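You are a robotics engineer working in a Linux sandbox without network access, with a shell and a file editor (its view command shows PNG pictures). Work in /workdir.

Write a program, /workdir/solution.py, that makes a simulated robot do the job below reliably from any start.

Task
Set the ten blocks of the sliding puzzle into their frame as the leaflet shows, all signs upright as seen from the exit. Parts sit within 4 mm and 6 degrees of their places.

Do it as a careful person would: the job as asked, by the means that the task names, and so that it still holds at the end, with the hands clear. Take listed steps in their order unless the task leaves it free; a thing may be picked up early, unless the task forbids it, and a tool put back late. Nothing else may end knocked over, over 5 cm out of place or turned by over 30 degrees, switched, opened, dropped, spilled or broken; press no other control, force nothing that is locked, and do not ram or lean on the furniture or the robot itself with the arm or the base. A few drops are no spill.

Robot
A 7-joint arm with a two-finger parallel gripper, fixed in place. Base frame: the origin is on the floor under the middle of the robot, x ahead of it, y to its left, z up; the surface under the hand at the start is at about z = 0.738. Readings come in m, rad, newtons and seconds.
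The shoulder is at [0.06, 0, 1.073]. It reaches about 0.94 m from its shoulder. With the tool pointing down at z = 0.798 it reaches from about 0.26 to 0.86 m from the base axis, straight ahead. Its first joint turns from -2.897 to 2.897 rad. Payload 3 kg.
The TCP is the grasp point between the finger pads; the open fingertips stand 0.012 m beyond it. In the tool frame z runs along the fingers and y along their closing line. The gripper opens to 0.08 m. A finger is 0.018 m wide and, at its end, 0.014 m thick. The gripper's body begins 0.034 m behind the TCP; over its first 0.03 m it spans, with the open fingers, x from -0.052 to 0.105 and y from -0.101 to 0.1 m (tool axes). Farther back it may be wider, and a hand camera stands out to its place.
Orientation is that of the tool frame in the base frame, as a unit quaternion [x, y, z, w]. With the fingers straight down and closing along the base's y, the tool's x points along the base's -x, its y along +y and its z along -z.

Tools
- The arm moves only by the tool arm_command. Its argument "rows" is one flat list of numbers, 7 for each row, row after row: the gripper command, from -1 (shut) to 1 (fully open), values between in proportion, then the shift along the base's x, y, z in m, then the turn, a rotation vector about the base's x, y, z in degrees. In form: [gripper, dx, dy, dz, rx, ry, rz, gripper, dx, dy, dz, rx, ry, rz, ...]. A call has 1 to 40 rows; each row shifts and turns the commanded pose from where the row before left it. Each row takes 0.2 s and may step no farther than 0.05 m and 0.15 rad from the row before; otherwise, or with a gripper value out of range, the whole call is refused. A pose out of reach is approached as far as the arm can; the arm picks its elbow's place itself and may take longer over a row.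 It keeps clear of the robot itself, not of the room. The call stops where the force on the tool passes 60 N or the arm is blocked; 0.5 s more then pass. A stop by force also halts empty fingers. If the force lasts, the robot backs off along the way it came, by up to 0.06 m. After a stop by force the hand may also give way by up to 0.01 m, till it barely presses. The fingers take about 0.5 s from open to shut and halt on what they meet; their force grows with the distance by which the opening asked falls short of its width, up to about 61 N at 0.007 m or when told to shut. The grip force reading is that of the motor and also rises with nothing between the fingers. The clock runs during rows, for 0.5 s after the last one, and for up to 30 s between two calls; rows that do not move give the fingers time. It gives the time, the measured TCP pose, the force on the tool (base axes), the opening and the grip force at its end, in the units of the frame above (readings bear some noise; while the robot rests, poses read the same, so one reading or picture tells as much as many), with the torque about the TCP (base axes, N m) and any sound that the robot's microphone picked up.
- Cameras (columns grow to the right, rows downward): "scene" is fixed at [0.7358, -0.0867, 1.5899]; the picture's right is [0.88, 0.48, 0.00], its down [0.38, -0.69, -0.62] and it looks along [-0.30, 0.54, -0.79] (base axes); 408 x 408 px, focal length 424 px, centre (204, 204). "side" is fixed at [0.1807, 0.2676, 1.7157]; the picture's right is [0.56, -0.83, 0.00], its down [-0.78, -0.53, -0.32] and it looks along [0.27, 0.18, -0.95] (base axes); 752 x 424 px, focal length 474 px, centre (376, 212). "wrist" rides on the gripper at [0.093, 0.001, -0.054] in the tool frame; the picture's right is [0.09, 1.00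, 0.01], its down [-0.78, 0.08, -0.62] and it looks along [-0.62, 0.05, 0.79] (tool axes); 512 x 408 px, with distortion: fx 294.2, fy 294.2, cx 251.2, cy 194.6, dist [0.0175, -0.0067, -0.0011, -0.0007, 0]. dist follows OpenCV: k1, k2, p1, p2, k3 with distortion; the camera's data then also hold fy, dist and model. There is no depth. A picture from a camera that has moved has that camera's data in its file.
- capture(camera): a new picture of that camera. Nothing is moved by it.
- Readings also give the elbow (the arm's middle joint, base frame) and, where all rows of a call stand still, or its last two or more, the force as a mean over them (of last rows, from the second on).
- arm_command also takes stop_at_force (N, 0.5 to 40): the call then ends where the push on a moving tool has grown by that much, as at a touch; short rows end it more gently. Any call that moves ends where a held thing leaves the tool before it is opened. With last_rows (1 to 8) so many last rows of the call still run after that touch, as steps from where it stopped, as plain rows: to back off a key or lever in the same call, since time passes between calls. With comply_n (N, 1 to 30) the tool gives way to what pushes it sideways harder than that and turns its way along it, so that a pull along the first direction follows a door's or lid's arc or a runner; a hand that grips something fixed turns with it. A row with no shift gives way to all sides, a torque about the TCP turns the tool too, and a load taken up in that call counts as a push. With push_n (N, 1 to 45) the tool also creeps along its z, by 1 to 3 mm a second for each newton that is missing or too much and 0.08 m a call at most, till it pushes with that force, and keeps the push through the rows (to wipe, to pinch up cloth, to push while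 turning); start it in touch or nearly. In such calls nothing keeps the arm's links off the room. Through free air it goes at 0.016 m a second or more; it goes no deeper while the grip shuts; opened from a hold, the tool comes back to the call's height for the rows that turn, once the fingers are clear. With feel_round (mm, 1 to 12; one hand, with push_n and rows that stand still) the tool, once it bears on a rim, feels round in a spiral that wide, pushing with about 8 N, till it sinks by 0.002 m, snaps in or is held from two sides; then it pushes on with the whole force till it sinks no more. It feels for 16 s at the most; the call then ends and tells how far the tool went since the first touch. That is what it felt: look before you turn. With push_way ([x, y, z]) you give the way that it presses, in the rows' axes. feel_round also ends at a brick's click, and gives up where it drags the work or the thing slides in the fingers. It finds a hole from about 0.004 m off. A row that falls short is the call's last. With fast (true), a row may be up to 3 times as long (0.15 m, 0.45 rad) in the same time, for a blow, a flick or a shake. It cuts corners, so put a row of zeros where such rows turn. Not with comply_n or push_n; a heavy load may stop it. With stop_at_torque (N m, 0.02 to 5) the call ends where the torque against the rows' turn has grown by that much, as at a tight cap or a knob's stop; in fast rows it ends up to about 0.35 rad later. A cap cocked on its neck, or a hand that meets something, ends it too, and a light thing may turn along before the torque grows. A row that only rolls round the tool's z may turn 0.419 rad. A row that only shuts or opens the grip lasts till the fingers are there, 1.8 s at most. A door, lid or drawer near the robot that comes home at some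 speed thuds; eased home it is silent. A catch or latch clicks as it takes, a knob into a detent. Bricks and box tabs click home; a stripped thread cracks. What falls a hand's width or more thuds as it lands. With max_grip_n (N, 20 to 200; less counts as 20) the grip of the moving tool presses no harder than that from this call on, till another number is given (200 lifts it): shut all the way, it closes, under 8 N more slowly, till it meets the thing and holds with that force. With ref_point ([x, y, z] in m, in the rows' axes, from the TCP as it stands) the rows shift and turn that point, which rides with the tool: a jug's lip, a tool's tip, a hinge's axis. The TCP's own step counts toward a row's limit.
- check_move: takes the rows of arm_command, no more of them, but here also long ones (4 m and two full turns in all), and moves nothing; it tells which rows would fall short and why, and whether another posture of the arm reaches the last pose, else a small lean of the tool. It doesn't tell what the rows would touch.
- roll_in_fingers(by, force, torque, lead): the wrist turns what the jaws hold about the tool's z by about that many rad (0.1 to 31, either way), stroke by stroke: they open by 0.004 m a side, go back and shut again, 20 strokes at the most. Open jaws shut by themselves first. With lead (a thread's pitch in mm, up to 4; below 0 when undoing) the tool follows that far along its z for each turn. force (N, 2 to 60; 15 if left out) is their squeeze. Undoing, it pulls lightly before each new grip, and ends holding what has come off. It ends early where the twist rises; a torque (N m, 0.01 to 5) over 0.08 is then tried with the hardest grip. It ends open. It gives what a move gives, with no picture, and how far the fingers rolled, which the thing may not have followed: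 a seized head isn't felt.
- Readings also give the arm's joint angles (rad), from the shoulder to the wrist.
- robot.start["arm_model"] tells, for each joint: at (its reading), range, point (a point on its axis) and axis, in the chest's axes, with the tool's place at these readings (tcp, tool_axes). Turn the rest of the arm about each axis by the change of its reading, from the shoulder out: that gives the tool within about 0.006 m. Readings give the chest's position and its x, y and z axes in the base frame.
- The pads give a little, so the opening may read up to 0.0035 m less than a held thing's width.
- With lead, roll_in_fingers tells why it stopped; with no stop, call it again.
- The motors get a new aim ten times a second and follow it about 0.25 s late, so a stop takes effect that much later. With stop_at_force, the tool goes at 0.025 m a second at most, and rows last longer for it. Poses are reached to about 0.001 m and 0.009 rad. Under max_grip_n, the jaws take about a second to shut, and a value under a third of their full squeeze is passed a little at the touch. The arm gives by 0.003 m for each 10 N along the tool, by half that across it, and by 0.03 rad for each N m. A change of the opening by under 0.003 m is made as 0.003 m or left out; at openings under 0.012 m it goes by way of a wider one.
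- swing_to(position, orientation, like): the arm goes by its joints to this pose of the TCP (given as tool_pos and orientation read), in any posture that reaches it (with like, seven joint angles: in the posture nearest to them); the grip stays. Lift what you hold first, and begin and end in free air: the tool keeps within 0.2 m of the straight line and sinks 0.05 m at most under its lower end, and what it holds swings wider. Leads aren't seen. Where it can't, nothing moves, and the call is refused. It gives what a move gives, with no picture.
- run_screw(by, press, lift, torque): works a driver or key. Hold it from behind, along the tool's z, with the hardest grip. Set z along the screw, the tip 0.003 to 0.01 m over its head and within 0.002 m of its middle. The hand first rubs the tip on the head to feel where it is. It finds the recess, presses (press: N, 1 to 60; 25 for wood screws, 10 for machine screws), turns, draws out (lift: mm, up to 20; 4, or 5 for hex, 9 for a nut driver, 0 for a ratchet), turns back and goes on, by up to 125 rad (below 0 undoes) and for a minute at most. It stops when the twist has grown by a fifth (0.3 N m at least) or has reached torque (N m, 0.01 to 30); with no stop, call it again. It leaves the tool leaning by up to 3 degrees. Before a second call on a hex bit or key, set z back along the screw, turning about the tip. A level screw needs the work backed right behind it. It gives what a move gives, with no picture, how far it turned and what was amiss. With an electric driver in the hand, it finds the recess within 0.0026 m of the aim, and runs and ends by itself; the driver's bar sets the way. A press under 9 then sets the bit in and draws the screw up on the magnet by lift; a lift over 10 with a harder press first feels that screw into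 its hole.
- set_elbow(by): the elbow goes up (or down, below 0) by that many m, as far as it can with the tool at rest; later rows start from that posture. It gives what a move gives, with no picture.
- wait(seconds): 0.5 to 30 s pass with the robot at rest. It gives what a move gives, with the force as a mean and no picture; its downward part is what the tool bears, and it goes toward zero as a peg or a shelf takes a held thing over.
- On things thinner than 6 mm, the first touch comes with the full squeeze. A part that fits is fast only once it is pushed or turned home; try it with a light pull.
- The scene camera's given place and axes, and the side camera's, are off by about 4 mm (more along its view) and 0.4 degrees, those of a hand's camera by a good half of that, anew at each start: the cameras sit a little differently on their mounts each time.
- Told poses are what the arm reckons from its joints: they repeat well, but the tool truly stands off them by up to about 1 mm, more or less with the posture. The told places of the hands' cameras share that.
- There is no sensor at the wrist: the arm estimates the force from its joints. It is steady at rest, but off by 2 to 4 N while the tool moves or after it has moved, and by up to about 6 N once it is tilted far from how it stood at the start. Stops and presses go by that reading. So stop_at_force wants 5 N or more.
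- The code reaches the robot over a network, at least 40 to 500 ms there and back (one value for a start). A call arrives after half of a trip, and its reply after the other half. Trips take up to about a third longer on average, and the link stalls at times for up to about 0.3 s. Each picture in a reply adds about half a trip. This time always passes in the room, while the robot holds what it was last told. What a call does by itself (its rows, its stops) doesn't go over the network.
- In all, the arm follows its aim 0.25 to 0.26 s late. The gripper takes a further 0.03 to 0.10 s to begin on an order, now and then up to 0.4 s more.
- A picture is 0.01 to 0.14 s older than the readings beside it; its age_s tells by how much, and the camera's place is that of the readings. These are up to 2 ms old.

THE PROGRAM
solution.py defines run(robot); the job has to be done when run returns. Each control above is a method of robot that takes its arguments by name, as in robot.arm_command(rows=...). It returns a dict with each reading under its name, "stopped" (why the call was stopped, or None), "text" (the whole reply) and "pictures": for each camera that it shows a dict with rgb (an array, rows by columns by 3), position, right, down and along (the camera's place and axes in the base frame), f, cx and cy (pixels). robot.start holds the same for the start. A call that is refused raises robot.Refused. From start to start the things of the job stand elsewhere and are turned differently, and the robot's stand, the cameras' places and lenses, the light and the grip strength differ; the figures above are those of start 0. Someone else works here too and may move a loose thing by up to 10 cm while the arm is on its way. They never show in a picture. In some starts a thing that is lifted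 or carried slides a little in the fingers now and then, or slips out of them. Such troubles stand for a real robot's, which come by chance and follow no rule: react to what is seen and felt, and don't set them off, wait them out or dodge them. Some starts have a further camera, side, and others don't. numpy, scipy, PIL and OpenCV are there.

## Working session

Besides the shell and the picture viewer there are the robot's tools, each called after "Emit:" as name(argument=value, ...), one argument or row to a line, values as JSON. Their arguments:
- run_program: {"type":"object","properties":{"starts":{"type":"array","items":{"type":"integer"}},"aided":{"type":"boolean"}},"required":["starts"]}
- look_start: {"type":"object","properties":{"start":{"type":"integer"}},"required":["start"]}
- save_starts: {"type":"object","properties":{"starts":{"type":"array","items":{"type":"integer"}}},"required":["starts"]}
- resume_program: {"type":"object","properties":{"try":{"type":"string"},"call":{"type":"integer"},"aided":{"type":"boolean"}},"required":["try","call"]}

Start 0 reads:
time_s: 0.0
tool_pos: [0.5524, 0.0108, 1.0213]
orientation: [-0.001, 1.0, 0.0, -0.001]
force: [0.0, 0.0, 0.0]
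wrist_torque: [0.0, 0.0, 0.0]
gripper_width: 0.0799
gripper_force: 0.0
joint angles: [0.01, -0.103, 0.01, 2.327, 0.0, 0.92, 0.019]
elbow: [0.109, 0.0009, 1.3961]
chest position: [-0.0001, -0.0, 1.073]
chest axes: [[1.0, 0.0002, 0.0], [-0.0002, 1.0, 0.0], [0.0, 0.0, 1.0]]
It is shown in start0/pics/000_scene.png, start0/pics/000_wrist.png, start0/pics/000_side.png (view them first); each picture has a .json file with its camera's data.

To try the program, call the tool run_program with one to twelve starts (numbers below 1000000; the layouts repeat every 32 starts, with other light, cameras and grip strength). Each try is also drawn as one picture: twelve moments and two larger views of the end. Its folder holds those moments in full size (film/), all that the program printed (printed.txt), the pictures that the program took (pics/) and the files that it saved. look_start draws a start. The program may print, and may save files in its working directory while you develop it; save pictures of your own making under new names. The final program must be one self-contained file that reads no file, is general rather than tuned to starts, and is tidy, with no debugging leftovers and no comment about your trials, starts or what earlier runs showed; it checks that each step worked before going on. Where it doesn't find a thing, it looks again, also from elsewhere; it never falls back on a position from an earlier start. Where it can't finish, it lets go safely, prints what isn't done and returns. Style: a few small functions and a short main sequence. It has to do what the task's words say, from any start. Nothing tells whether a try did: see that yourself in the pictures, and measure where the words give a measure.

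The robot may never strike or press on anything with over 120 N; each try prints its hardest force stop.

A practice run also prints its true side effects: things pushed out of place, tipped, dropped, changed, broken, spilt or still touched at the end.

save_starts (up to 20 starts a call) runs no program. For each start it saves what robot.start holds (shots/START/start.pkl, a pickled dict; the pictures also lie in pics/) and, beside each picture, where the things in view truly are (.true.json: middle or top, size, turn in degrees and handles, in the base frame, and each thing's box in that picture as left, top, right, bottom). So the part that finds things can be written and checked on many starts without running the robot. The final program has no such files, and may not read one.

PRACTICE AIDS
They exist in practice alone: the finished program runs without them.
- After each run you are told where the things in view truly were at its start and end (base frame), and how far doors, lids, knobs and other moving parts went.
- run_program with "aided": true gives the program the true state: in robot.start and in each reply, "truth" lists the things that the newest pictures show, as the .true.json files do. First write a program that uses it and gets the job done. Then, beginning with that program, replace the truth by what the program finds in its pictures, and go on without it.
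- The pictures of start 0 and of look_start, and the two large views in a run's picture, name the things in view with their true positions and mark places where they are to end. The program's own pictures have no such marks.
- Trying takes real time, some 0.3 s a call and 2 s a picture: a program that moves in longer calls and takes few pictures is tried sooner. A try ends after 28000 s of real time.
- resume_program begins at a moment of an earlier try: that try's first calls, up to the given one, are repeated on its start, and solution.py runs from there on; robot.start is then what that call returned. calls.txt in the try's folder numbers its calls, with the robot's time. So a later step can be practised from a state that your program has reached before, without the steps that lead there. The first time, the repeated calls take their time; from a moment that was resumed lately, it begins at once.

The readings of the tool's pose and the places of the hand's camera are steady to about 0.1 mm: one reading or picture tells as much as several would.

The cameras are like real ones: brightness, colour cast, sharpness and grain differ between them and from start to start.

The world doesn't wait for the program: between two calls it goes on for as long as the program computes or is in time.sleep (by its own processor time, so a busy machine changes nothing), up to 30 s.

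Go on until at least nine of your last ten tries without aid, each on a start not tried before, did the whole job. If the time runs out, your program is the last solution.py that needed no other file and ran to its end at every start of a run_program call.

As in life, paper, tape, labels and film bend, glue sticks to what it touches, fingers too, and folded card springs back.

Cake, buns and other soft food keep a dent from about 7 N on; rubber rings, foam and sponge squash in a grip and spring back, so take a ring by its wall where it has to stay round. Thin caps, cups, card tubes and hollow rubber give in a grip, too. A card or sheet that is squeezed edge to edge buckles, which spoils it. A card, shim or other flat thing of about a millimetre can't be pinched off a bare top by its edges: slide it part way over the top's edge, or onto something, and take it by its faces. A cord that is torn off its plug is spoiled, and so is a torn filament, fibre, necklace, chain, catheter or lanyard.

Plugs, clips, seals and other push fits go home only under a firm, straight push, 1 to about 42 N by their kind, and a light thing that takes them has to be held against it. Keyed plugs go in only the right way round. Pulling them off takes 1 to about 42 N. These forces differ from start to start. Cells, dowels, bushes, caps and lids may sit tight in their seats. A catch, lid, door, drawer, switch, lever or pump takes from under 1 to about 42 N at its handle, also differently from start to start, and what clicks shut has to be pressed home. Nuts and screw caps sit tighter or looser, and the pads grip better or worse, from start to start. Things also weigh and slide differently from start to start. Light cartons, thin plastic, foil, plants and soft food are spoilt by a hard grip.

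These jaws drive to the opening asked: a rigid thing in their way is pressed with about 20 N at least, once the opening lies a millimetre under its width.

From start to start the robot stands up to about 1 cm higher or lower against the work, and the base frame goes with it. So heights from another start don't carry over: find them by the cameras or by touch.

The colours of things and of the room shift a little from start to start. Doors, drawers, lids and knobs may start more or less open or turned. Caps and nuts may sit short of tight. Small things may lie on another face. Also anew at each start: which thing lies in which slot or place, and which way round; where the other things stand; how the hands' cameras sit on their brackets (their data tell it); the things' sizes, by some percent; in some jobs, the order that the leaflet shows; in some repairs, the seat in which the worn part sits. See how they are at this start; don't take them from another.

```bash
cd /workdir && ls -laR . | head -50 && for f in start0/pics/*.json; do echo $f; cat $f; echo; done; nproc; python3 -c "import cv2, scipy, numpy; print(cv2.__version__, scipy.__version__, numpy.__version__)"
```

```text
.:
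total 16
drwxr-xr-x  4 agent agent 4096 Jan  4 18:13 .
drwxr-xr-x 22 root  root  4096 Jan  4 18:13 ..
drwxr-xr-x  2 agent agent 4096 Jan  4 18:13 pics
drwxr-xr-x  3 agent agent 4096 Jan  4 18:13 start0

./pics:
total 8
drwxr-xr-x 2 agent agent 4096 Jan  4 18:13 .
drwxr-xr-x 4 agent agent 4096 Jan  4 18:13 ..

./start0:
total 12
drwxr-xr-x 3 agent agent 4096 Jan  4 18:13 .
drwxr-xr-x 4 agent agent 4096 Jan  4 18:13 ..
drwxr-xr-x 2 agent agent 4096 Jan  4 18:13 pics

./start0/pics:
total 1020
drwxr-xr-x 2 agent agent   4096 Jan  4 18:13 .
drwxr-xr-x 3 agent agent   4096 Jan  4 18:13 ..
-rw-r--r-- 1 agent agent    198 Jan  1  1970 000_scene.json
-rw-r--r-- 1 agent agent 255922 Jan  1  1970 000_scene.png
-rw-r--r-- 1 agent agent    198 Jan  1  1970 000_side.json
-rw-r--r-- 1 agent agent 499430 Jan  1  1970 000_side.png
-rw-r--r-- 1 agent agent    277 Jan  1  1970 000_wrist.json
-rw-r--r-- 1 agent agent 266127 Jan  1  1970 000_wrist.png
start0/pics/000_scene.json
{"position": [0.7358, -0.0867, 1.5899], "right": [0.8752, 0.4838, 0.0], "down": [0.3801, -0.6876, -0.6187], "along": [-0.2993, 0.5415, -0.7856], "f": 424.2, "cx": 204.0, "cy": 204.0, "age_s": 0.107}
start0/pics/000_side.json
{"position": [0.1807, 0.2676, 1.7157], "right": [0.5589, -0.8293, 0.0], "down": [-0.7847, -0.5288, -0.3235], "along": [0.2683, 0.1808, -0.9462], "f": 474.1, "cx": 376.0, "cy": 212.0, "age_s": 0.092}
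start0/pics/000_wrist.json
{"position": [0.4603, 0.0116, 1.0766], "right": [-0.0904, 0.9959, -0.0086], "down": [0.7834, 0.0764, 0.6169], "along": [0.615, 0.0489, -0.787], "f": 294.2, "cx": 251.2, "cy": 194.6, "fy": 294.2, "dist": [0.0175, -0.0067, -0.0011, -0.0007, 0], "model": "radial", "age_s": 0.048}
2
4.12.0 1.16.1 2.3.5
```

View /workdir/start0/pics/000_scene.png

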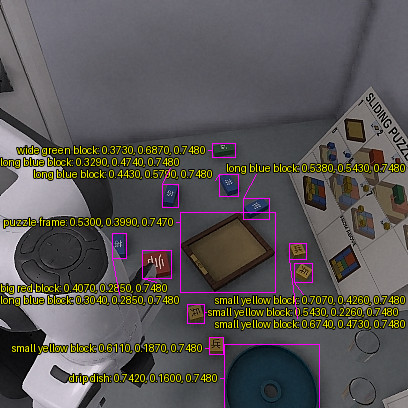

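View /workdir/start0/pics/000_wrist.png

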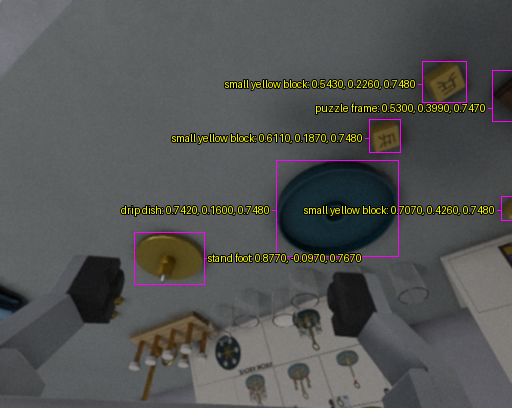

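View /workdir/start0/pics/000_side.png

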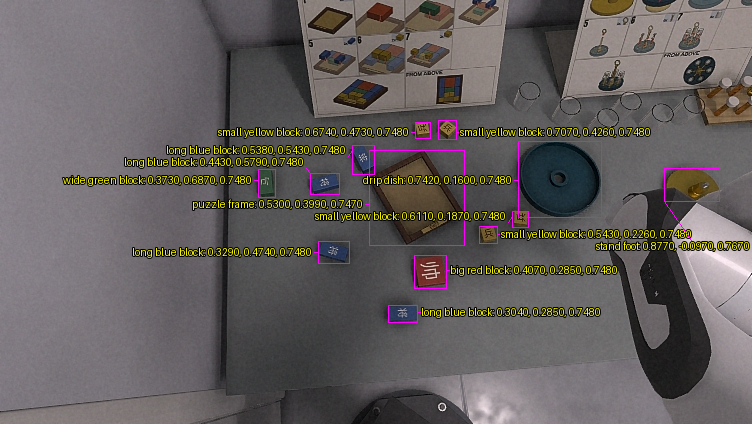

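Emit:
save_starts(
  starts=[0,1,2,3,4,5,6,7,8,9,10,11,12,13,14,15,16,17,18,19],
)

```text
shots/0: start.pkl, pics/000_scene.true.json, pics/000_wrist.true.json, pics/000_side.true.json
shots/1: start.pkl, pics/000_scene.true.json, pics/000_wrist.true.json, pics/000_side.true.json
shots/2: start.pkl, pics/000_scene.true.json, pics/000_wrist.true.json, pics/000_side.true.json
shots/3: start.pkl, pics/000_scene.true.json, pics/000_wrist.true.json, pics/000_side.true.json
shots/4: start.pkl, pics/000_scene.true.json, pics/000_wrist.true.json, pics/000_side.true.json
shots/5: start.pkl, pics/000_scene.true.json, pics/000_wrist.true.json, pics/000_side.true.json
shots/6: start.pkl, pics/000_scene.true.json, pics/000_wrist.true.json, pics/000_side.true.json
shots/7: start.pkl, pics/000_scene.true.json, pics/000_wrist.true.json, pics/000_side.true.json
shots/8: start.pkl, pics/000_scene.true.json, pics/000_wrist.true.json, pics/000_side.true.json
shots/9: start.pkl, pics/000_scene.true.json, pics/000_wrist.true.json, pics/000_side.true.json
shots/10: start.pkl, pics/000_scene.true.json, pics/000_wrist.true.json, pics/000_side.true.json
shots/11: start.pkl, pics/000_scene.true.json, pics/000_wrist.true.json, pics/000_side.true.json
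shots/12: start.pkl, pics/000_scene.true.json, pics/000_wrist.true.json, pics/000_side.true.json
shots/13: start.pkl, pics/000_scene.true.json, pics/000_wrist.true.json, pics/000_side.true.json
shots/14: start.pkl, pics/000_scene.true.json, pics/000_wrist.true.json, pics/000_side.true.json
shots/15: start.pkl, pics/000_scene.true.json, pics/000_wrist.true.json, pics/000_side.true.json
shots/16: start.pkl, pics/000_scene.true.json, pics/000_wrist.true.json, pics/000_side.true.json
shots/17: start.pkl, pics/000_scene.true.json, pics/000_wrist.true.json, pics/000_side.true.json
shots/18: start.pkl, pics/000_scene.true.json, pics/000_wrist.true.json, pics/000_side.true.json
shots/19: start.pkl, pics/000_scene.true.json, pics/000_wrist.true.json, pics/000_side.true.json
```

Emit:
save_starts(
  starts=[20,21,22,23],
)

```text
shots/20: start.pkl, pics/000_scene.true.json, pics/000_wrist.true.json, pics/000_side.true.json
shots/21: start.pkl, pics/000_scene.true.json, pics/000_wrist.true.json, pics/000_side.true.json
shots/22: start.pkl, pics/000_scene.true.json, pics/000_wrist.true.json, pics/000_side.true.json
shots/23: start.pkl, pics/000_scene.true.json, pics/000_wrist.true.json, pics/000_side.true.json
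```

```bash
cd /workdir && ls shots/0 shots/0/pics; cat shots/0/pics/000_side.true.json; echo; python3 -c "
import pickle
d=pickle.load(open('shots/0/start.pkl','rb'))
for k,v in d.items():
    if k=='pictures':
        for c,p in v.items(): print(c,{a:(b if a!='rgb' else (b.shape,b.dtype)) for a,b in p.items()})
    else: print(k,v)
"
```

```text
shots/0:
pics
start.pkl

shots/0/pics:
000_scene.json
000_scene.png
000_scene.true.json
000_side.json
000_side.png
000_side.true.json
000_wrist.json
000_wrist.png
000_wrist.true.json
{"time_s": 0.0, "things": [{"name": "puzzle frame", "centre": [0.53, 0.399, 0.747], "size": [0.141, 0.17, 0.018], "yaw": -27.0, "tilt": 0, "foot_top_z": [0.738, 0.756], "box": [369, 150, 464, 245]}, {"name": "big red block", "centre": [0.407, 0.285, 0.748], "size": [0.057, 0.057, 0.02], "yaw": -139.0, "tilt": 0, "foot_top_z": [0.738, 0.758], "box": [414, 255, 446, 288]}, {"name": "wide green block", "centre": [0.373, 0.687, 0.748], "size": [0.057, 0.028, 0.02], "yaw": 43.0, "tilt": 0, "foot_top_z": [0.738, 0.758], "box": [258, 169, 275, 197]}, {"name": "long blue block", "centre": [0.443, 0.579, 0.748], "size": [0.028, 0.057, 0.02], "yaw": -130.0, "tilt": 0, "foot_top_z": [0.738, 0.758], "box": [310, 173, 339, 194]}, {"name": "long blue block", "centre": [0.538, 0.543, 0.748], "size": [0.028, 0.057, 0.02], "yaw": -29.0, "tilt": 0, "foot_top_z": [0.738, 0.758], "box": [352, 145, 374, 174]}, {"name": "long blue block", "centre": [0.304, 0.285, 0.748], "size": [0.028, 0.057, 0.02], "yaw": -143.0, "tilt": 0, "foot_top_z": [0.738, 0.758], "box": [388, 305, 417, 322]}, {"name": "long blue block", "centre": [0.329, 0.474, 0.748], "size": [0.028, 0.057, 0.02], "yaw": -162.0, "tilt": 0, "foot_top_z": [0.738, 0.758], "box": [318, 241, 349, 263]}, {"name":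 "small yellow block", "centre": [0.543, 0.226, 0.748], "size": [0.028, 0.028, 0.02], "yaw": -45.0, "tilt": 0, "foot_top_z": [0.738, 0.758], "box": [479, 226, 497, 243]}, {"name": "small yellow block", "centre": [0.707, 0.426, 0.748], "size": [0.028, 0.028, 0.02], "yaw": -98.0, "tilt": 0, "foot_top_z": [0.738, 0.758], "box": [438, 120, 456, 139]}, {"name": "small yellow block", "centre": [0.611, 0.187, 0.748], "size": [0.028, 0.028, 0.02], "yaw": 27.0, "tilt": 0, "foot_top_z": [0.738, 0.758], "box": [512, 211, 528, 227]}, {"name": "small yellow block", "centre": [0.674, 0.473, 0.748], "size": [0.028, 0.028, 0.02], "yaw": 42.0, "tilt": 0, "foot_top_z": [0.738, 0.758], "box": [415, 122, 430, 138]}, {"name": "drip dish", "centre": [0.742, 0.16, 0.748], "size": [0.173, 0.173, 0.021], "yaw": -78.0, "tilt": 0, "foot_top_z": [0.738, 0.759], "box": [518, 141, 601, 217]}, {"name": "stand foot", "centre": [0.877, -0.097, 0.767], "size": [0.117, 0.117, 0.059], "yaw": -14.0, "tilt": 0, "foot_top_z": [0.738, 0.797], "box": [664, 168, 719, 201]}]}
stopped None
text time_s: 0.0
tool_pos: [0.5524, 0.0108, 1.0213]
orientation: [-0.001, 1.0, 0.0, -0.001]
force: [0.0, 0.0, 0.0]
wrist_torque: [0.0, 0.0, 0.0]
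gripper_width: 0.0799
gripper_force: 0.0
joint angles: [0.01, -0.103, 0.01, 2.327, 0.0, 0.92, 0.019]
elbow: [0.109, 0.0009, 1.3961]
chest position: [-0.0001, -0.0, 1.073]
chest axes: [[1.0, 0.0002, 0.0], [-0.0002, 1.0, 0.0], [0.0, 0.0, 1.0]]
time_s 0.0
tool_pos [0.5524, 0.0108, 1.0213]
orientation [-0.001, 1.0, 0.0, -0.001]
force [0.0, 0.0, 0.0]
wrist_torque [0.0, 0.0, 0.0]
gripper_width 0.0799
gripper_force 0.0
joint angles [0.01, -0.103, 0.01, 2.327, 0.0, 0.92, 0.019]
elbow [0.109, 0.0009, 1.3961]
chest position [-0.0001, -0.0, 1.073]
chest axes [[1.0, 0.0002, 0.0], [-0.0002, 1.0, 0.0], [0.0, 0.0, 1.0]]
scene {'position': array([ 0.7358, -0.0867,  1.5899]), 'right': array([0.8752, 0.4838, 0.    ]), 'down': array([ 0.3801, -0.6876, -0.6187]), 'along': array([-0.2993,  0.5415, -0.7856]), 'f': 424.2, 'cx': 204.0, 'cy': 204.0, 'age_s': 0.107, 'rgb': ((408, 408, 3), dtype('uint8'))}
wrist {'position': array([0.4603, 0.0116, 1.0766]), 'right': array([-0.0904,  0.9959, -0.0086]), 'down': array([0.7834, 0.0764, 0.6169]), 'along': array([ 0.615 ,  0.0489, -0.787 ]), 'f': 294.2, 'cx': 251.2, 'cy': 194.6, 'fy': 294.2, 'dist': array([ 0.0175, -0.0067, -0.0011, -0.0007,  0.    ]), 'model': 'radial', 'age_s': 0.048, 'rgb': ((408, 512, 3), dtype('uint8'))}
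side {'position': array([0.1807, 0.2676, 1.7157]), 'right': array([ 0.5589, -0.8293,  0.    ]), 'down': array([-0.7847, -0.5288, -0.3235]), 'along': array([ 0.2683,  0.1808, -0.9462]), 'f': 474.1, 'cx': 376.0, 'cy': 212.0, 'age_s': 0.092, 'rgb': ((424, 752, 3), dtype('uint8'))}
arm_model {'at': [0.01047, -0.10367, 0.01117, 2.32635, 0.00087, 0.92014, 0.0199], 'range': [[-2.86234, 2.86234], [-1.72788, 1.72788], [-2.86234, 2.86234], [0.10472, 3.03687], [-2.86234, 2.86234], [-0.57596, 3.12414], [-3.64774, 2.07694]], 'point': [[0.06, 0.0, 0.0], [0.06, 0.0, 0.0], [0.0273, -0.0003, 0.3143], [0.1094, 0.0014, 0.3228], [0.4646, 0.0089, 0.1554], [0.4646, 0.0089, 0.1554], [0.5524, 0.0108, 0.0483]], 'axis': [[0.0, 0.0, 1.0], [-0.0105, 0.9999, 0.0], [-0.1034, -0.0011, 0.9946], [-0.0217, 0.9998, -0.0012], [0.7947, 0.0165, -0.6068], [-0.0212, 0.9998, -0.0005], [-0.0013, -0.0005, -1.0]], 'slides': [False, False, False, False, False, False, False], 'tcp': [0.5523, 0.0107, -0.0517], 'tool_axes': [[-1.0, -0.0012, 0.0013], [-0.0012, 1.0, -0.0005], [-0.0013, -0.0005, -1.0]]}
```

```bash
cd /workdir && mkdir -p v && cat > sheet.py <<'EOF'
import pickle, numpy as np, cv2, sys
def load(s): return pickle.load(open(f'shots/{s}/start.pkl','rb'))
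def grid(ims, n):
    h=max(i.shape[0] for i in ims); w=max(i.shape[1] for i in ims)
    r=(len(ims)+n-1)//n
    o=np.zeros((r*h,n*w,3),np.uint8)
    for k,i in enumerate(ims): o[k//n*h:k//n*h+i.shape[0],k%n*w:k%n*w+i.shape[1]]=i
    return o
def save(p,im): cv2.imwrite(p,im[...,::-1])
if __name__=='__main__':
    for a in range(0,24,12):
        ims=[]
        for s in range(a,a+12):
            im=load(s)['pictures']['scene']['rgb'].copy()
            cv2.putText(im,str(s),(5,20),0,0.7,(255,255,0),2); ims.append(im)
        save(f'v/scene{a}.png',grid(ims,4))
    for s in range(24):
        d=load(s); print(s,d['tool_pos'],d['chest position'],{c:(p['rgb'].shape[:2],p['f'],p['position'].round(2).tolist()) for c,p in d['pictures'].items()})
EOF
python3 sheet.py
python3 - <<'EOF'
import json,glob
for s in range(24):
    T={}
    for f in glob.glob(f'/workdir/shots/{s}/pics/*.true.json'):
        for t in json.load(open(f))['things']: T[(t['name'],tuple(t['centre']))]=t
    fr=[t for t in T.values() if 'frame' in t['name']]
    b=[t for t in T.values() if 'block' in t['name']]
    print(s,[(t['centre'],t['size'],t['yaw']) for t in fr],len(b),set(tuple(t['size']) for t in b),set(t['tilt'] for t in b), 'r',round(min((t['centre'][0]**2+t['centre'][1]**2)**.5 for t in b),2),round(max((t['centre'][0]**2+t['centre'][1]**2)**.5 for t in b),2),[t['name'] for t in T.values() if t not in fr and t not in b])
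EOF
```

```text
0 [0.5524, 0.0108, 1.0213] [-0.0001, -0.0, 1.073] {'scene': ((408, 408), 424.2, [0.74, -0.09, 1.59]), 'wrist': ((408, 512), 294.2, [0.46, 0.01, 1.08]), 'side': ((424, 752), 474.1, [0.18, 0.27, 1.72])}
1 [0.4695, 0.2766, 0.9889] [-0.0, 0.0, 1.0731] {'scene': ((408, 408), 351.4, [0.34, -0.37, 1.46]), 'wrist': ((408, 512), 343.4, [0.38, 0.27, 1.04]), 'side': ((424, 752), 387.6, [0.46, 0.25, 1.8])}
2 [0.4463, -0.0138, 1.0336] [-0.0002, -0.0, 1.073] {'scene': ((408, 408), 560.5, [-0.12, -1.31, 1.68]), 'wrist': ((408, 512), 300.5, [0.36, -0.02, 1.08]), 'side': ((424, 752), 582.5, [0.26, -0.44, 2.0])}
3 [0.0657, 0.4809, 1.0514] [0.0001, -0.0, 1.073] {'scene': ((408, 408), 370.2, [0.49, -0.13, 1.51]), 'wrist': ((408, 512), 275.3, [-0.02, 0.49, 1.1]), 'side': ((424, 752), 543.5, [0.17, 0.51, 1.73])}
4 [0.1438, 0.3604, 1.0687] [-0.0, -0.0001, 1.073] {'scene': ((408, 408), 528.0, [1.01, -0.11, 1.55]), 'wrist': ((408, 512), 272.7, [0.05, 0.36, 1.12]), 'side': ((424, 752), 481.5, [0.39, 0.27, 1.74])}
5 [0.1746, 0.4687, 1.0107] [0.0001, -0.0001, 1.0731] {'scene': ((408, 408), 398.6, [0.42, -0.13, 1.51]), 'wrist': ((408, 512), 326.3, [0.08, 0.46, 1.06]), 'side': ((424, 752), 441.7, [0.18, 0.51, 1.77])}
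6 [0.5192, -0.0737, 1.0175] [0.0001, -0.0001, 1.0729] {'scene': ((408, 408), 415.7, [0.38, -0.57, 1.33]), 'wrist': ((408, 512), 282.6, [0.44, -0.07, 1.07]), 'side': ((424, 752), 459.5, [0.42, 0.28, 1.66])}
7 [0.3924, 0.2089, 1.0212] [0.0001, -0.0001, 1.073] {'scene': ((408, 408), 560.5, [0.13, -0.66, 2.18]), 'wrist': ((408, 512), 294.7, [0.31, 0.2, 1.07]), 'side': ((424, 752), 523.9, [0.45, 0.11, 1.74])}
8 [0.0815, 0.4216, 0.9961] [0.0, 0.0001, 1.073] {'scene': ((408, 408), 389.6, [0.75, 0.04, 1.48]), 'wrist': ((408, 512), 351.8, [0.0, 0.42, 1.05]), 'side': ((424, 752), 500.0, [0.07, 0.43, 1.72])}
9 [0.1239, 0.3629, 1.0456] [-0.0, -0.0, 1.0731] {'scene': ((408, 408), 360.3, [0.62, -0.2, 1.57]), 'wrist': ((408, 512), 272.9, [0.04, 0.37, 1.1]), 'side': ((424, 752), 372.2, [0.21, 0.21, 1.76])}
10 [0.096, 0.3823, 1.0293] [-0.0001, 0.0001, 1.073] {'scene': ((408, 408), 413.8, [0.73, -0.09, 1.5]), 'wrist': ((408, 512), 298.8, [0.01, 0.38, 1.08]), 'side': ((424, 752), 525.6, [0.14, 0.54, 1.69])}
11 [0.251, 0.4232, 1.0075] [0.0, 0.0, 1.0732] {'scene': ((408, 408), 410.4, [0.82, -0.09, 1.44]), 'wrist': ((408, 512), 329.4, [0.17, 0.42, 1.06]), 'side': ((424, 752), 582.5, [0.44, -0.03, 1.99])}
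12 [0.0892, 0.4274, 0.9943] [-0.0001, -0.0001, 1.0731] {'scene': ((408, 408), 349.1, [0.78, -0.21, 1.48]), 'wrist': ((408, 512), 277.8, [0.0, 0.42, 1.05]), 'side': ((424, 752), 401.5, [0.26, 0.28, 1.76])}
13 [0.1014, 0.4276, 0.9765] [-0.0001, -0.0001, 1.073] {'scene': ((408, 408), 391.5, [0.73, -0.06, 1.53]), 'wrist': ((408, 512), 309.0, [0.02, 0.43, 1.03]), 'side': ((424, 752), 582.5, [0.1, 0.23, 2.03])}
14 [-0.0301, 0.4094, 1.0202] [-0.0001, -0.0002, 1.0728] {'scene': ((408, 408), 560.5, [0.83, -0.58, 2.09]), 'wrist': ((408, 512), 332.3, [-0.12, 0.42, 1.07]), 'side': ((424, 752), 541.4, [0.29, 0.21, 1.76])}
15 [0.191, 0.3506, 0.9875] [0.0002, -0.0003, 1.073] {'scene': ((408, 408), 538.3, [0.55, -0.41, 1.86]), 'wrist': ((408, 512), 306.2, [0.11, 0.35, 1.04]), 'side': ((424, 752), 396.2, [0.26, 0.25, 1.81])}
16 [0.0061, 0.4105, 0.9979] [-0.0002, 0.0001, 1.073] {'scene': ((408, 408), 504.6, [0.71, -0.19, 1.9]), 'wrist': ((408, 512), 335.3, [-0.08, 0.41, 1.05]), 'side': ((424, 752), 559.6, [0.22, 0.5, 1.77])}
17 [0.1467, 0.4117, 1.0856] [0.0, 0.0, 1.0731] {'scene': ((408, 408), 397.4, [0.61, -0.09, 1.42]), 'wrist': ((408, 512), 319.3, [0.06, 0.41, 1.14]), 'side': ((424, 752), 505.0, [0.36, 0.39, 1.71])}
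18 [0.2021, 0.5164, 1.0359] [0.0, -0.0, 1.0729] {'scene': ((408, 408), 448.8, [0.46, -0.26, 1.5]), 'wrist': ((408, 512), 357.6, [0.12, 0.51, 1.09]), 'side': ((424, 752), 410.7, [0.25, 0.29, 1.79])}
19 [-0.0294, 0.4161, 1.0055] [-0.0, -0.0001, 1.0731] {'scene': ((408, 408), 433.9, [0.56, 0.25, 1.55]), 'wrist': ((408, 512), 337.2, [-0.12, 0.42, 1.06]), 'side': ((424, 752), 582.5, [0.17, 0.21, 2.07])}
20 [0.3886, 0.2711, 1.0531] [0.0, 0.0, 1.0729] {'scene': ((408, 408), 370.6, [0.44, -0.24, 1.61]), 'wrist': ((408, 512), 291.5, [0.31, 0.27, 1.1]), 'side': ((424, 752), 543.0, [0.27, 0.39, 1.76])}
21 [0.5053, -0.1408, 1.0517] [-0.0001, 0.0001, 1.0731] {'scene': ((408, 408), 522.5, [0.27, -0.63, 1.93]), 'wrist': ((408, 512), 290.1, [0.42, -0.14, 1.1]), 'side': ((424, 752), 550.2, [0.44, 0.29, 1.76])}
22 [0.4083, -0.262, 1.0063] [0.0001, 0.0001, 1.0731] {'scene': ((408, 408), 560.5, [0.55, -0.97, 1.58]), 'wrist': ((408, 512), 312.3, [0.32, -0.26, 1.06]), 'side': ((424, 752), 451.8, [0.41, 0.06, 1.73])}
23 [0.5314, -0.0762, 1.0054] [-0.0001, -0.0, 1.0728] {'scene': ((408, 408), 472.4, [0.69, -0.24, 1.55]), 'wrist': ((408, 512), 343.4, [0.45, -0.08, 1.06]), 'side': ((424, 752), 582.5, [0.1, 0.14, 2.05])}
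0 [([0.53, 0.399, 0.747], [0.141, 0.17, 0.018], -27.0)] 10 {(0.057, 0.028, 0.02), (0.028, 0.057, 0.02), (0.028, 0.028, 0.02), (0.057, 0.057, 0.02)} {0} r 0.42 0.83 ['drip dish', 'stand foot']
1 [([0.504, 0.15, 0.758], [0.135, 0.163, 0.017], -91.0)] 10 {(0.027, 0.055, 0.019), (0.055, 0.055, 0.019), (0.055, 0.027, 0.019), (0.027, 0.027, 0.019)} {0} r 0.67 0.93 []
2 [([0.676, -0.174, 0.741], [0.15, 0.181, 0.019], -108.0)] 10 {(0.061, 0.03, 0.021), (0.03, 0.03, 0.021), (0.061, 0.061, 0.021), (0.03, 0.061, 0.021)} {0} r 0.51 0.86 ['room door lever']
3 [([0.521, 0.539, 0.748], [0.152, 0.183, 0.019], -54.0)] 10 {(0.031, 0.062, 0.022), (0.031, 0.031, 0.022), (0.062, 0.062, 0.022), (0.062, 0.031, 0.022)} {0} r 0.48 0.85 []
4 [([0.15, 0.649, 0.751], [0.136, 0.165, 0.017], -96.0)] 10 {(0.056, 0.056, 0.019), (0.056, 0.027, 0.019), (0.027, 0.056, 0.019), (0.027, 0.027, 0.019)} {0} r 0.36 0.84 []
5 [([0.45, 0.543, 0.744], [0.137, 0.166, 0.018], -45.0)] 10 {(0.028, 0.056, 0.02), (0.028, 0.028, 0.02), (0.056, 0.056, 0.02), (0.056, 0.028, 0.02)} {0} r 0.48 0.85 []
6 [([0.666, 0.068, 0.752], [0.13, 0.157, 0.017], 83.0)] 10 {(0.026, 0.053, 0.018), (0.053, 0.026, 0.018), (0.026, 0.026, 0.018), (0.053, 0.053, 0.018)} {0} r 0.49 0.82 ['small tea glass', 'drip dish']
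7 [([0.634, 0.089, 0.741], [0.146, 0.176, 0.019], -40.0)] 10 {(0.029, 0.029, 0.021), (0.029, 0.059, 0.021), (0.059, 0.059, 0.021), (0.059, 0.029, 0.021)} {0} r 0.43 0.89 []
8 [([0.42, 0.556, 0.743], [0.151, 0.182, 0.019], -38.0)] 10 {(0.061, 0.03, 0.021), (0.03, 0.03, 0.021), (0.061, 0.061, 0.021), (0.03, 0.061, 0.021)} {0} r 0.53 0.87 ['room door lever']
9 [([0.449, 0.496, 0.747], [0.139, 0.168, 0.018], -33.0)] 10 {(0.057, 0.028, 0.02), (0.028, 0.057, 0.02), (0.028, 0.028, 0.02), (0.057, 0.057, 0.02)} {0} r 0.42 0.85 ['room door lever']
10 [([0.482, 0.507, 0.759], [0.15, 0.181, 0.019], -48.0)] 10 {(0.061, 0.03, 0.021), (0.03, 0.03, 0.021), (0.061, 0.061, 0.021), (0.03, 0.061, 0.021)} {0} r 0.44 0.83 []
11 [([0.493, 0.483, 0.741], [0.131, 0.158, 0.017], -29.0)] 10 {(0.026, 0.026, 0.019), (0.053, 0.026, 0.019), (0.053, 0.053, 0.019), (0.026, 0.053, 0.019)} {0} r 0.47 0.84 []
12 [([0.487, 0.39, 0.739], [0.134, 0.162, 0.017], 134.0)] 10 {(0.027, 0.055, 0.019), (0.055, 0.055, 0.019), (0.055, 0.027, 0.019), (0.027, 0.027, 0.019)} {0} r 0.53 0.85 ['room door lever']
13 [([0.498, 0.454, 0.74], [0.14, 0.169, 0.018], -51.0)] 10 {(0.057, 0.028, 0.02), (0.028, 0.057, 0.02), (0.028, 0.028, 0.02), (0.057, 0.057, 0.02)} {0} r 0.53 0.85 ['room door lever']
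14 [([0.552, 0.544, 0.753], [0.13, 0.157, 0.017], -126.0)] 10 {(0.026, 0.026, 0.019), (0.053, 0.026, 0.019), (0.053, 0.053, 0.019), (0.026, 0.053, 0.019)} {0} r 0.57 0.89 ['room door lever', 'room door']
15 [([0.455, 0.496, 0.754], [0.136, 0.164, 0.017], -38.0)] 10 {(0.027, 0.055, 0.019), (0.055, 0.055, 0.019), (0.055, 0.027, 0.019), (0.027, 0.027, 0.019)} {0} r 0.42 0.81 []
16 [([0.693, 0.498, 0.753], [0.14, 0.168, 0.018], -42.0)] 10 {(0.057, 0.028, 0.02), (0.028, 0.057, 0.02), (0.028, 0.028, 0.02), (0.057, 0.057, 0.02)} {0} r 0.56 0.88 ['room door']
17 [([0.475, 0.5, 0.757], [0.137, 0.165, 0.017], 56.0)] 10 {(0.056, 0.056, 0.019), (0.056, 0.027, 0.019), (0.027, 0.056, 0.019), (0.027, 0.027, 0.019)} {0} r 0.44 0.87 []
18 [([0.481, 0.514, 0.753], [0.131, 0.158, 0.017], -43.0)] 10 {(0.026, 0.026, 0.019), (0.053, 0.026, 0.019), (0.053, 0.053, 0.019), (0.026, 0.053, 0.019)} {0} r 0.49 0.86 ['room door lever']
19 [([0.108, 0.669, 0.757], [0.151, 0.183, 0.019], -74.0)] 10 {(0.062, 0.03, 0.022), (0.03, 0.03, 0.022), (0.062, 0.062, 0.022), (0.03, 0.062, 0.022)} {0} r 0.45 0.79 []
20 [([0.338, 0.279, 0.751], [0.15, 0.18, 0.019], -40.0)] 10 {(0.061, 0.03, 0.021), (0.03, 0.03, 0.021), (0.061, 0.061, 0.021), (0.03, 0.061, 0.021)} {0} r 0.5 0.84 []
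21 [([0.507, -0.005, 0.745], [0.151, 0.182, 0.019], 84.0)] 10 {(0.061, 0.03, 0.021), (0.03, 0.03, 0.021), (0.061, 0.061, 0.021), (0.03, 0.061, 0.021)} {0} r 0.43 0.82 ['drip dish', 'small tea glass']
22 [([0.65, -0.008, 0.741], [0.134, 0.162, 0.017], -83.0)] 10 {(0.027, 0.055, 0.019), (0.055, 0.055, 0.019), (0.055, 0.027, 0.019), (0.027, 0.027, 0.019)} {0} r 0.51 0.84 ['drip dish']
23 [([0.527, 0.435, 0.752], [0.13, 0.157, 0.017], -21.0)] 10 {(0.026, 0.053, 0.018), (0.053, 0.026, 0.018), (0.026, 0.026, 0.018), (0.053, 0.053, 0.018)} {0} r 0.5 0.83 ['drip dish']
```

View /workdir/v/scene0.png

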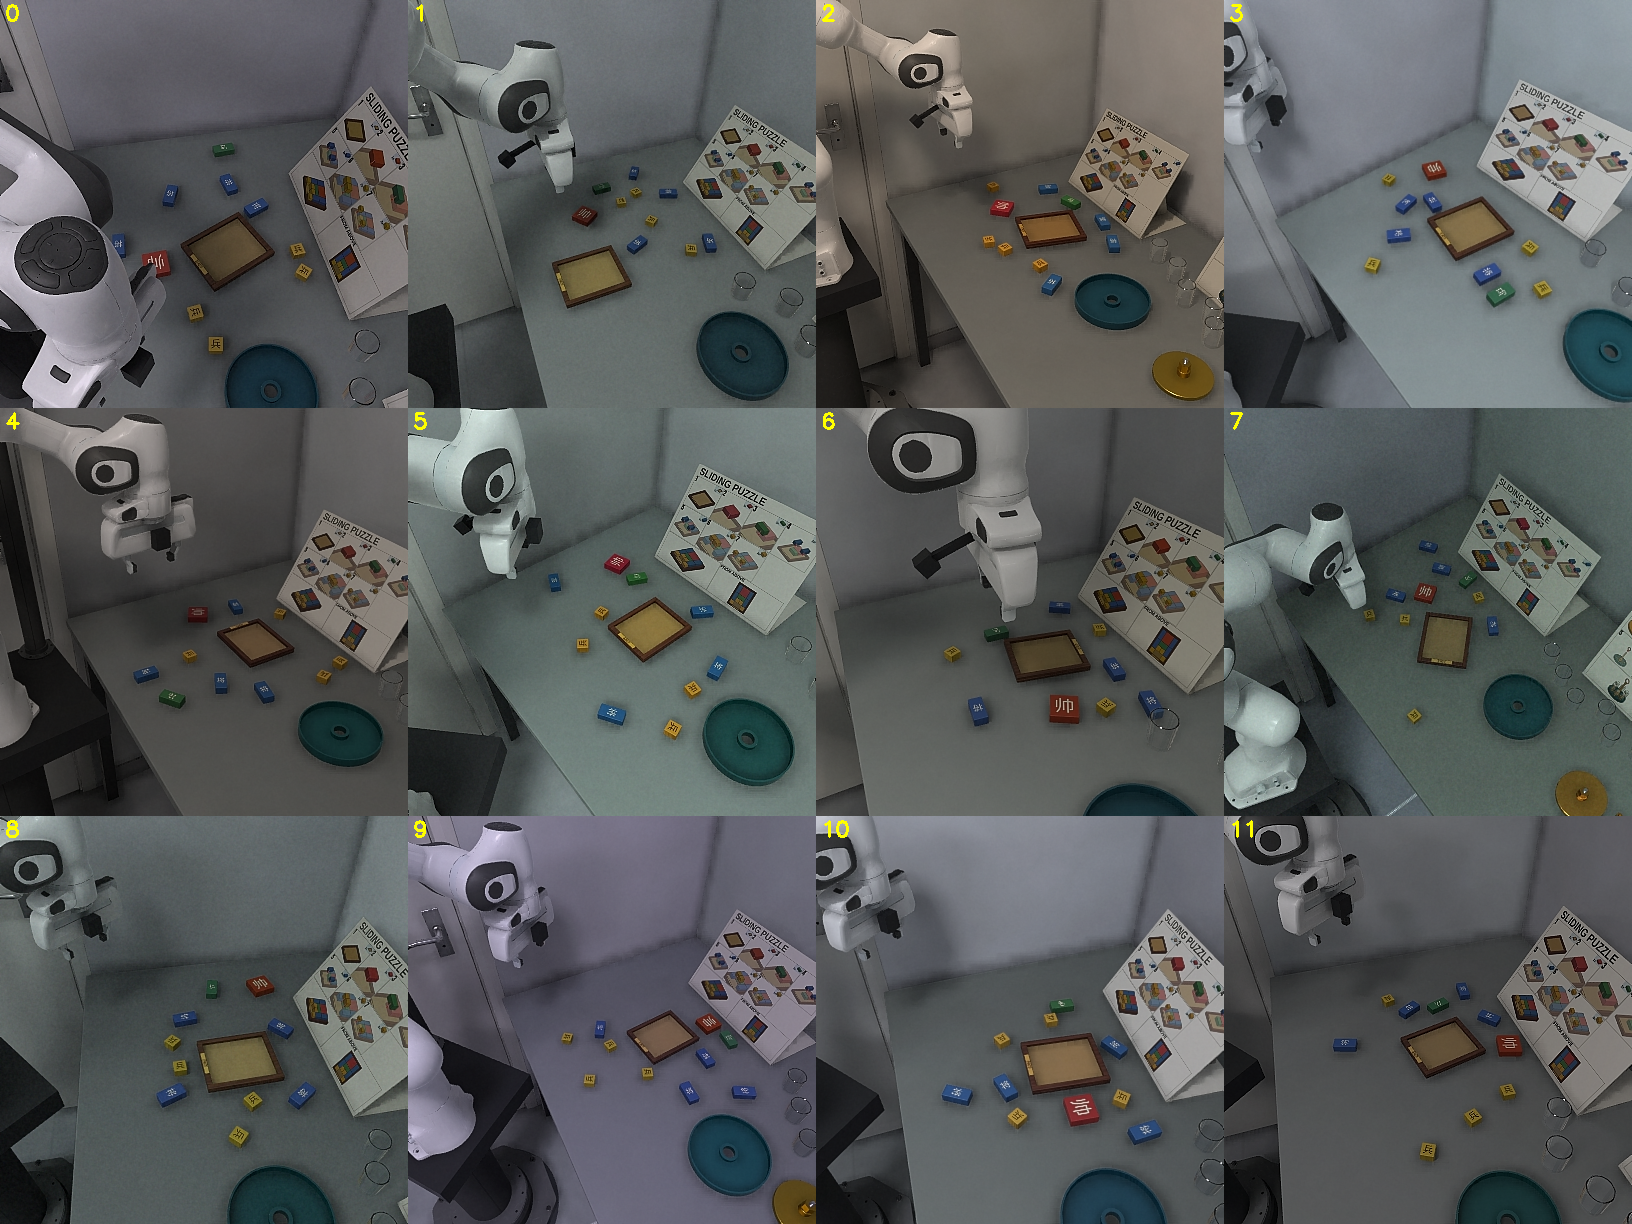

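View /workdir/v/scene12.png

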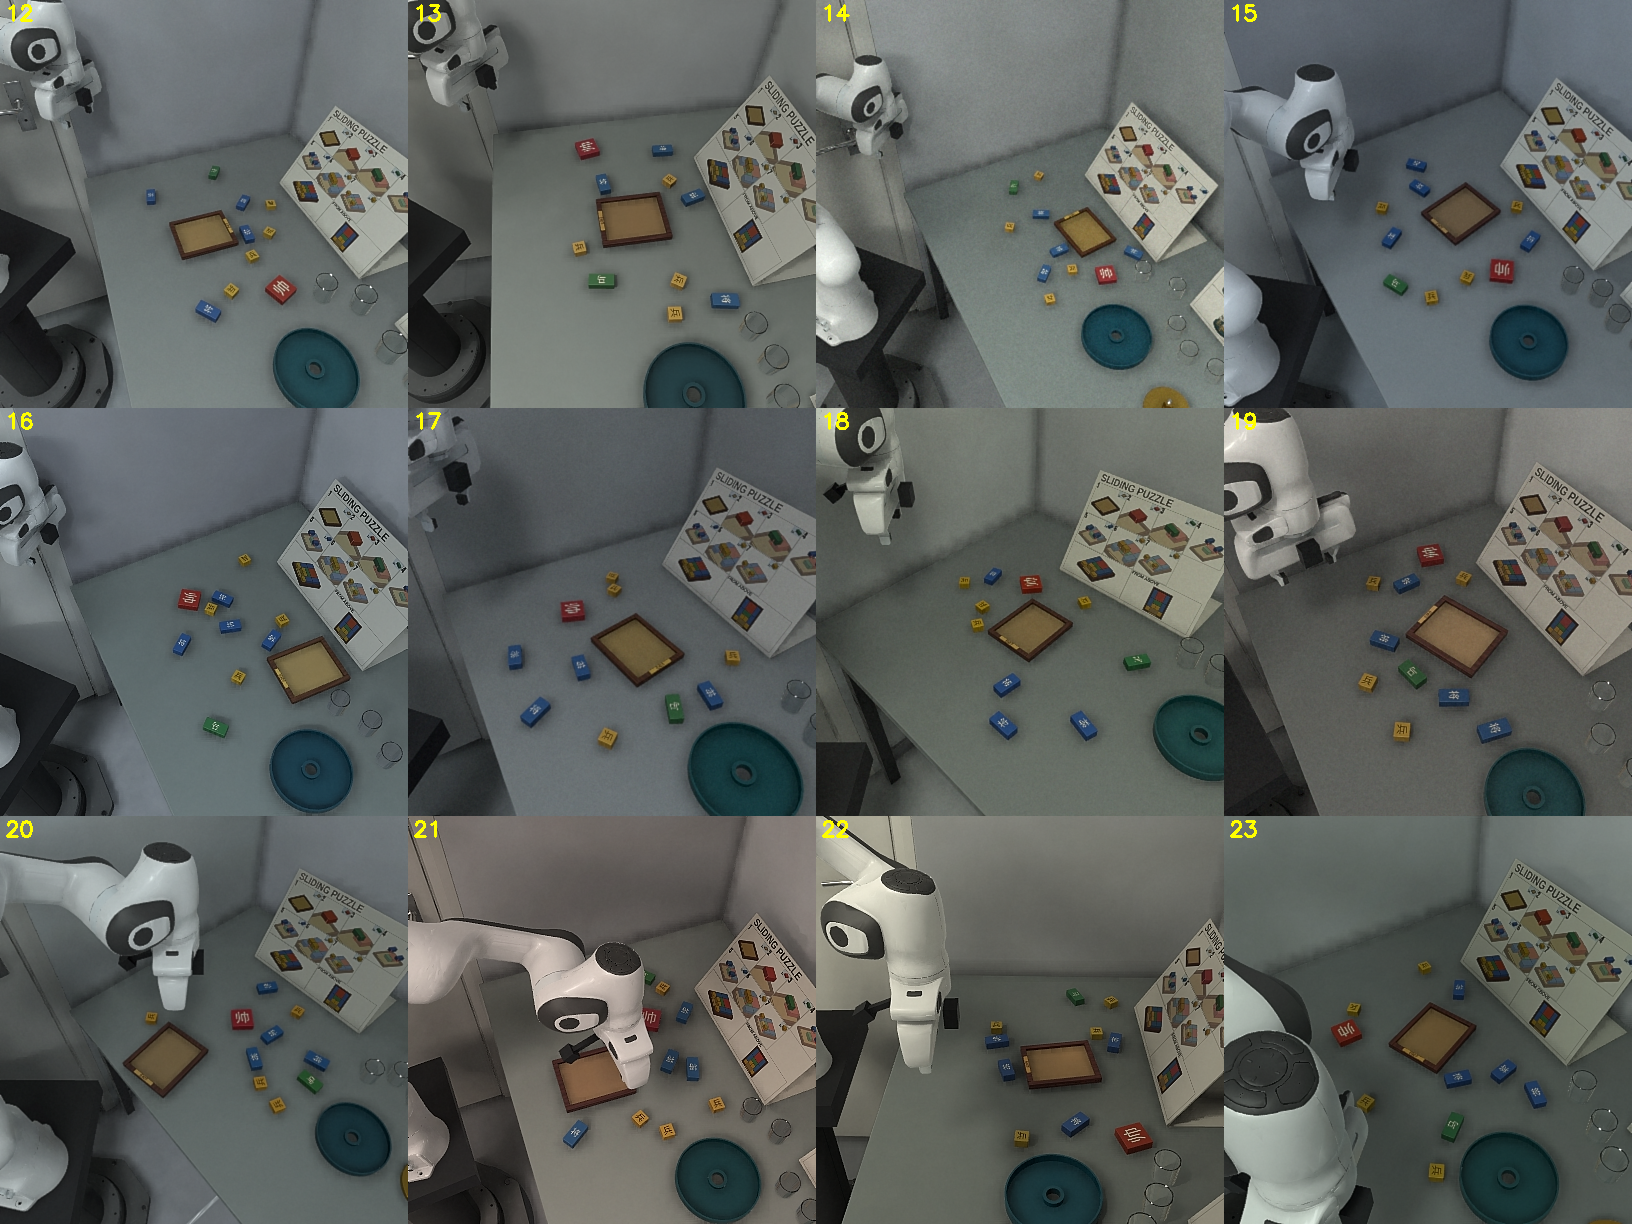

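```bash
cd /workdir && python3 - <<'EOF'
from sheet import *
ims=[]
for s in range(12):
    im=load(s)['pictures']['side']['rgb'].copy()
    cv2.putText(im,str(s),(5,20),0,0.7,(255,255,0),2); ims.append(im[:,100:652])
save('v/side0.png',grid(ims,3))
ims=[]
for s in range(12):
    im=load(s)['pictures']['wrist']['rgb'].copy()
    cv2.putText(im,str(s),(5,20),0,0.7,(255,255,0),2); ims.append(im)
save('v/wrist0.png',grid(ims,3))
from scipy.spatial.transform import Rotation as R
for s in range(24):
    d=load(s); w=d['pictures']['wrist']; Rm=R.from_quat(d['orientation']).as_matrix()
    print(s,(Rm.T@(w['position']-d['tool_pos'])).round(3),(Rm.T@w['right']).round(2),(Rm.T@w['along']).round(2),w['f'],w['cx'],w['cy'],w['dist'],w['model'],d['orientation'],d['joint angles'], [k for k in d['pictures']['scene'] if k in('dist','fy')])
EOF
```

```text
0 [ 0.092  0.001 -0.055] [0.09 1.   0.01] [-0.62  0.05  0.79] 294.2 251.2 194.6 [ 0.0175 -0.0067 -0.0011 -0.0007  0.    ] radial [-0.001, 1.0, 0.0, -0.001] [0.01, -0.103, 0.01, 2.327, 0.0, 0.92, 0.019] []
1 [ 0.092 -0.005 -0.053] [-0.01  1.    0.04] [-0.59 -0.04  0.81] 343.4 259.7 207.1 [-0.0156 -0.0014 -0.0004 -0.0004  0.    ] radial [0.0, 1.0, 0.0, 0.0] [0.579, -0.051, 0.014, 2.358, 0.0, 0.834, 0.593] []
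2 [ 0.088 -0.004 -0.051] [-0.04  1.   -0.03] [-0.52  0.    0.86] 300.5 240.6 201.1 [-0.0227  0.0014 -0.0002 -0.0007  0.    ] radial [0.0, 1.0, 0.0, 0.0] [-0.012, -0.45, -0.023, 2.632, -0.012, 0.96, -0.026] []
3 [ 0.081  0.004 -0.049] [-0.07  1.    0.03] [-0.58 -0.06  0.81] 275.3 259.5 203.9 [ 0.0372 -0.0242  0.0014  0.0007  0.    ] radial [0.0, 1.0, 0.0, 0.001] [1.094, -0.195, 0.45, 2.323, 0.099, 0.997, 1.482] []
4 [ 0.093 -0.005 -0.055] [-0.05  0.99 -0.09] [-0.63  0.04  0.78] 272.7 255.1 204.9 [-0.0175  0.0155  0.0004 -0.0023  0.    ] radial [0.0, 1.0, 0.0, 0.0] [1.323, -0.552, 0.019, 2.616, 0.01, 1.075, 1.333] []
5 [ 0.09  -0.005 -0.052] [ 0.04  1.   -0.03] [-0.59  0.05  0.8 ] 326.3 246.4 204.9 [ 0.      0.019  -0.0004 -0.0009  0.    ] radial [0.0, 1.0, 0.0, 0.0] [1.33, -0.119, 0.0, 2.374, 0.0, 0.887, 1.332] []
6 [ 0.081  0.001 -0.049] [-0.08  1.    0.03] [-0.55 -0.07  0.83] 282.6 266.7 206.7 [ 0.0301 -0.0018 -0.0012  0.0001  0.    ] radial [0.0, 1.0, 0.0, 0.0] [0.178, -0.188, -0.332, 2.419, -0.077, 0.902, -0.101] []
7 [ 0.081 -0.005 -0.049] [0.01 1.   0.01] [-0.59 -0.    0.81] 294.7 262.7 201.8 [ 0.005   0.0022 -0.0003  0.0018  0.    ] radial [0.0, 1.0, 0.0, 0.0] [0.541, -0.41, 0.019, 2.634, 0.01, 0.92, 0.553] []
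8 [ 0.082 -0.003 -0.05 ] [0.03 1.   0.01] [-0.54  0.01  0.84] 351.8 271.4 200.6 [ 0.0283 -0.0027 -0.0001  0.0004  0.    ] radial [0.0, 1.0, 0.0, 0.0] [1.241, -0.284, 0.279, 2.578, 0.103, 0.84, 1.44] []
9 [ 0.085  0.004 -0.055] [-0.06  1.   -0.  ] [-0.62 -0.03  0.79] 272.9 257.4 204.2 [-0.0082  0.0227 -0.0022 -0.0006  0.    ] radial [0.0, 1.0, 0.0, 0.0] [1.37, -0.531, 0.026, 2.662, 0.016, 1.011, 1.384] []
10 [ 0.085  0.001 -0.049] [ 0.07  1.   -0.01] [-0.58  0.05  0.82] 298.8 265.6 205.5 [ 0.0353 -0.0283 -0.0007 -0.0018  0.    ] radial [0.0, 1.0, 0.0, 0.0] [1.33, -0.459, 0.145, 2.646, 0.079, 0.951, 1.414] []
11 [ 0.085 -0.005 -0.055] [ 0.03  1.   -0.04] [-0.58  0.05  0.81] 329.4 256.1 211.1 [-0.004  -0.0038  0.0007  0.0011  0.    ] radial [-0.001, 1.0, -0.001, 0.0] [1.138, -0.166, 0.009, 2.435, 0.0, 0.873, 1.143] []
12 [ 0.086 -0.003 -0.053] [-0.05  0.99 -0.11] [-0.63  0.05  0.77] 277.8 264.7 207.5 [ 0.0522 -0.0327 -0.0003  0.0013  0.    ] radial [-0.002, 1.0, 0.0, 0.001] [1.243, -0.26, 0.262, 2.562, 0.087, 0.833, 1.433] []
13 [ 0.082  0.003 -0.05 ] [-0.01  1.   -0.03] [-0.56  0.02  0.83] 309.0 266.4 208.3 [ 0.0382 -0.0084  0.     -0.0007  0.    ] radial [0.0, 1.0, 0.0, 0.0] [1.269, -0.218, 0.209, 2.578, 0.063, 0.778, 1.428] []
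14 [ 0.086  0.006 -0.051] [ 0.02  1.   -0.05] [-0.59  0.05  0.8 ] 332.3 247.8 209.0 [ 0.0039  0.003  -0.0017 -0.0005  0.    ] radial [0.0, 1.0, 0.0, 0.0] [1.082, -0.417, 0.691, 2.546, 0.323, 0.949, 1.536] []
15 [ 0.083 -0.005 -0.049] [ 0.02  1.   -0.06] [-0.53  0.06  0.84] 306.2 264.9 202.4 [-0.0002 -0.0012  0.0024  0.0008  0.    ] radial [0.0, 1.0, 0.0, 0.0] [1.194, -0.412, 0.021, 2.731, 0.012, 0.822, 1.204] []
16 [ 0.083  0.001 -0.051] [0.01 1.   0.01] [-0.54 -0.01  0.84] 335.3 257.1 205.6 [-0.0238 -0.0023  0.0004 -0.0012  0.    ] radial [0.0, 1.0, 0.0, 0.0] [1.007, -0.389, 0.696, 2.592, 0.321, 0.878, 1.456] []
17 [ 0.089 -0.001 -0.052] [-0.08  1.   -0.04] [-0.55 -0.01  0.84] 319.3 252.5 216.2 [ 0.0526 -0.0074 -0.0005 -0.0001  0.    ] radial [0.0, 1.0, 0.0, 0.0] [1.339, -0.396, 0.023, 2.447, 0.01, 1.091, 1.354] []
18 [ 0.087 -0.002 -0.052] [-0.01  1.    0.02] [-0.51 -0.02  0.86] 357.6 253.8 191.8 [ 0.0053 -0.0023 -0.0005 -0.0011  0.    ] radial [-0.001, 1.0, -0.001, 0.0] [1.285, 0.002, 0.017, 2.161, -0.002, 0.979, 1.302] []
19 [ 0.086  0.003 -0.05 ] [0.01 1.   0.03] [-0.56 -0.02  0.83] 337.2 266.6 196.5 [ 0.0189 -0.0098 -0.0005 -0.0013  0.    ] radial [-0.002, 1.0, 0.0, 0.001] [0.951, -0.407, 0.824, 2.545, 0.372, 0.916, 1.497] []
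20 [ 0.083 -0.005 -0.051] [-0.05  1.    0.01] [-0.63 -0.04  0.78] 291.5 254.7 201.5 [ 0.0051 -0.0026 -0.0005  0.0001  0.    ] radial [0.001, 1.0, 0.0, 0.0] [0.675, -0.346, 0.014, 2.487, 0.007, 1.0, 0.686] []
21 [ 0.081  0.005 -0.049] [-0.02  1.   -0.06] [-0.54  0.04  0.84] 290.1 256.6 207.9 [ 0.0036 -0.003  -0.0001  0.0011  0.    ] radial [0.0, 1.0, 0.0, 0.0] [0.18, -0.244, -0.468, 2.365, -0.129, 1.0, -0.206] []
22 [ 0.088  0.001 -0.051] [0.02 1.   0.07] [-0.52 -0.05  0.85] 312.3 266.3 199.9 [-0.0005  0.0101  0.0005 -0.0009  0.    ] radial [-0.001, 1.0, 0.0, -0.001] [0.19, -0.361, -0.824, 2.513, -0.337, 0.908, -0.391] []
23 [ 0.086 -0.006 -0.054] [-0.03  1.   -0.05] [-0.52  0.03  0.85] 343.4 261.1 206.8 [-0.0075  0.0071  0.0012 -0.0004  0.    ] radial [-0.001, 1.0, 0.0, 0.0] [0.291, -0.138, -0.447, 2.395, -0.077, 0.873, -0.105] []
```

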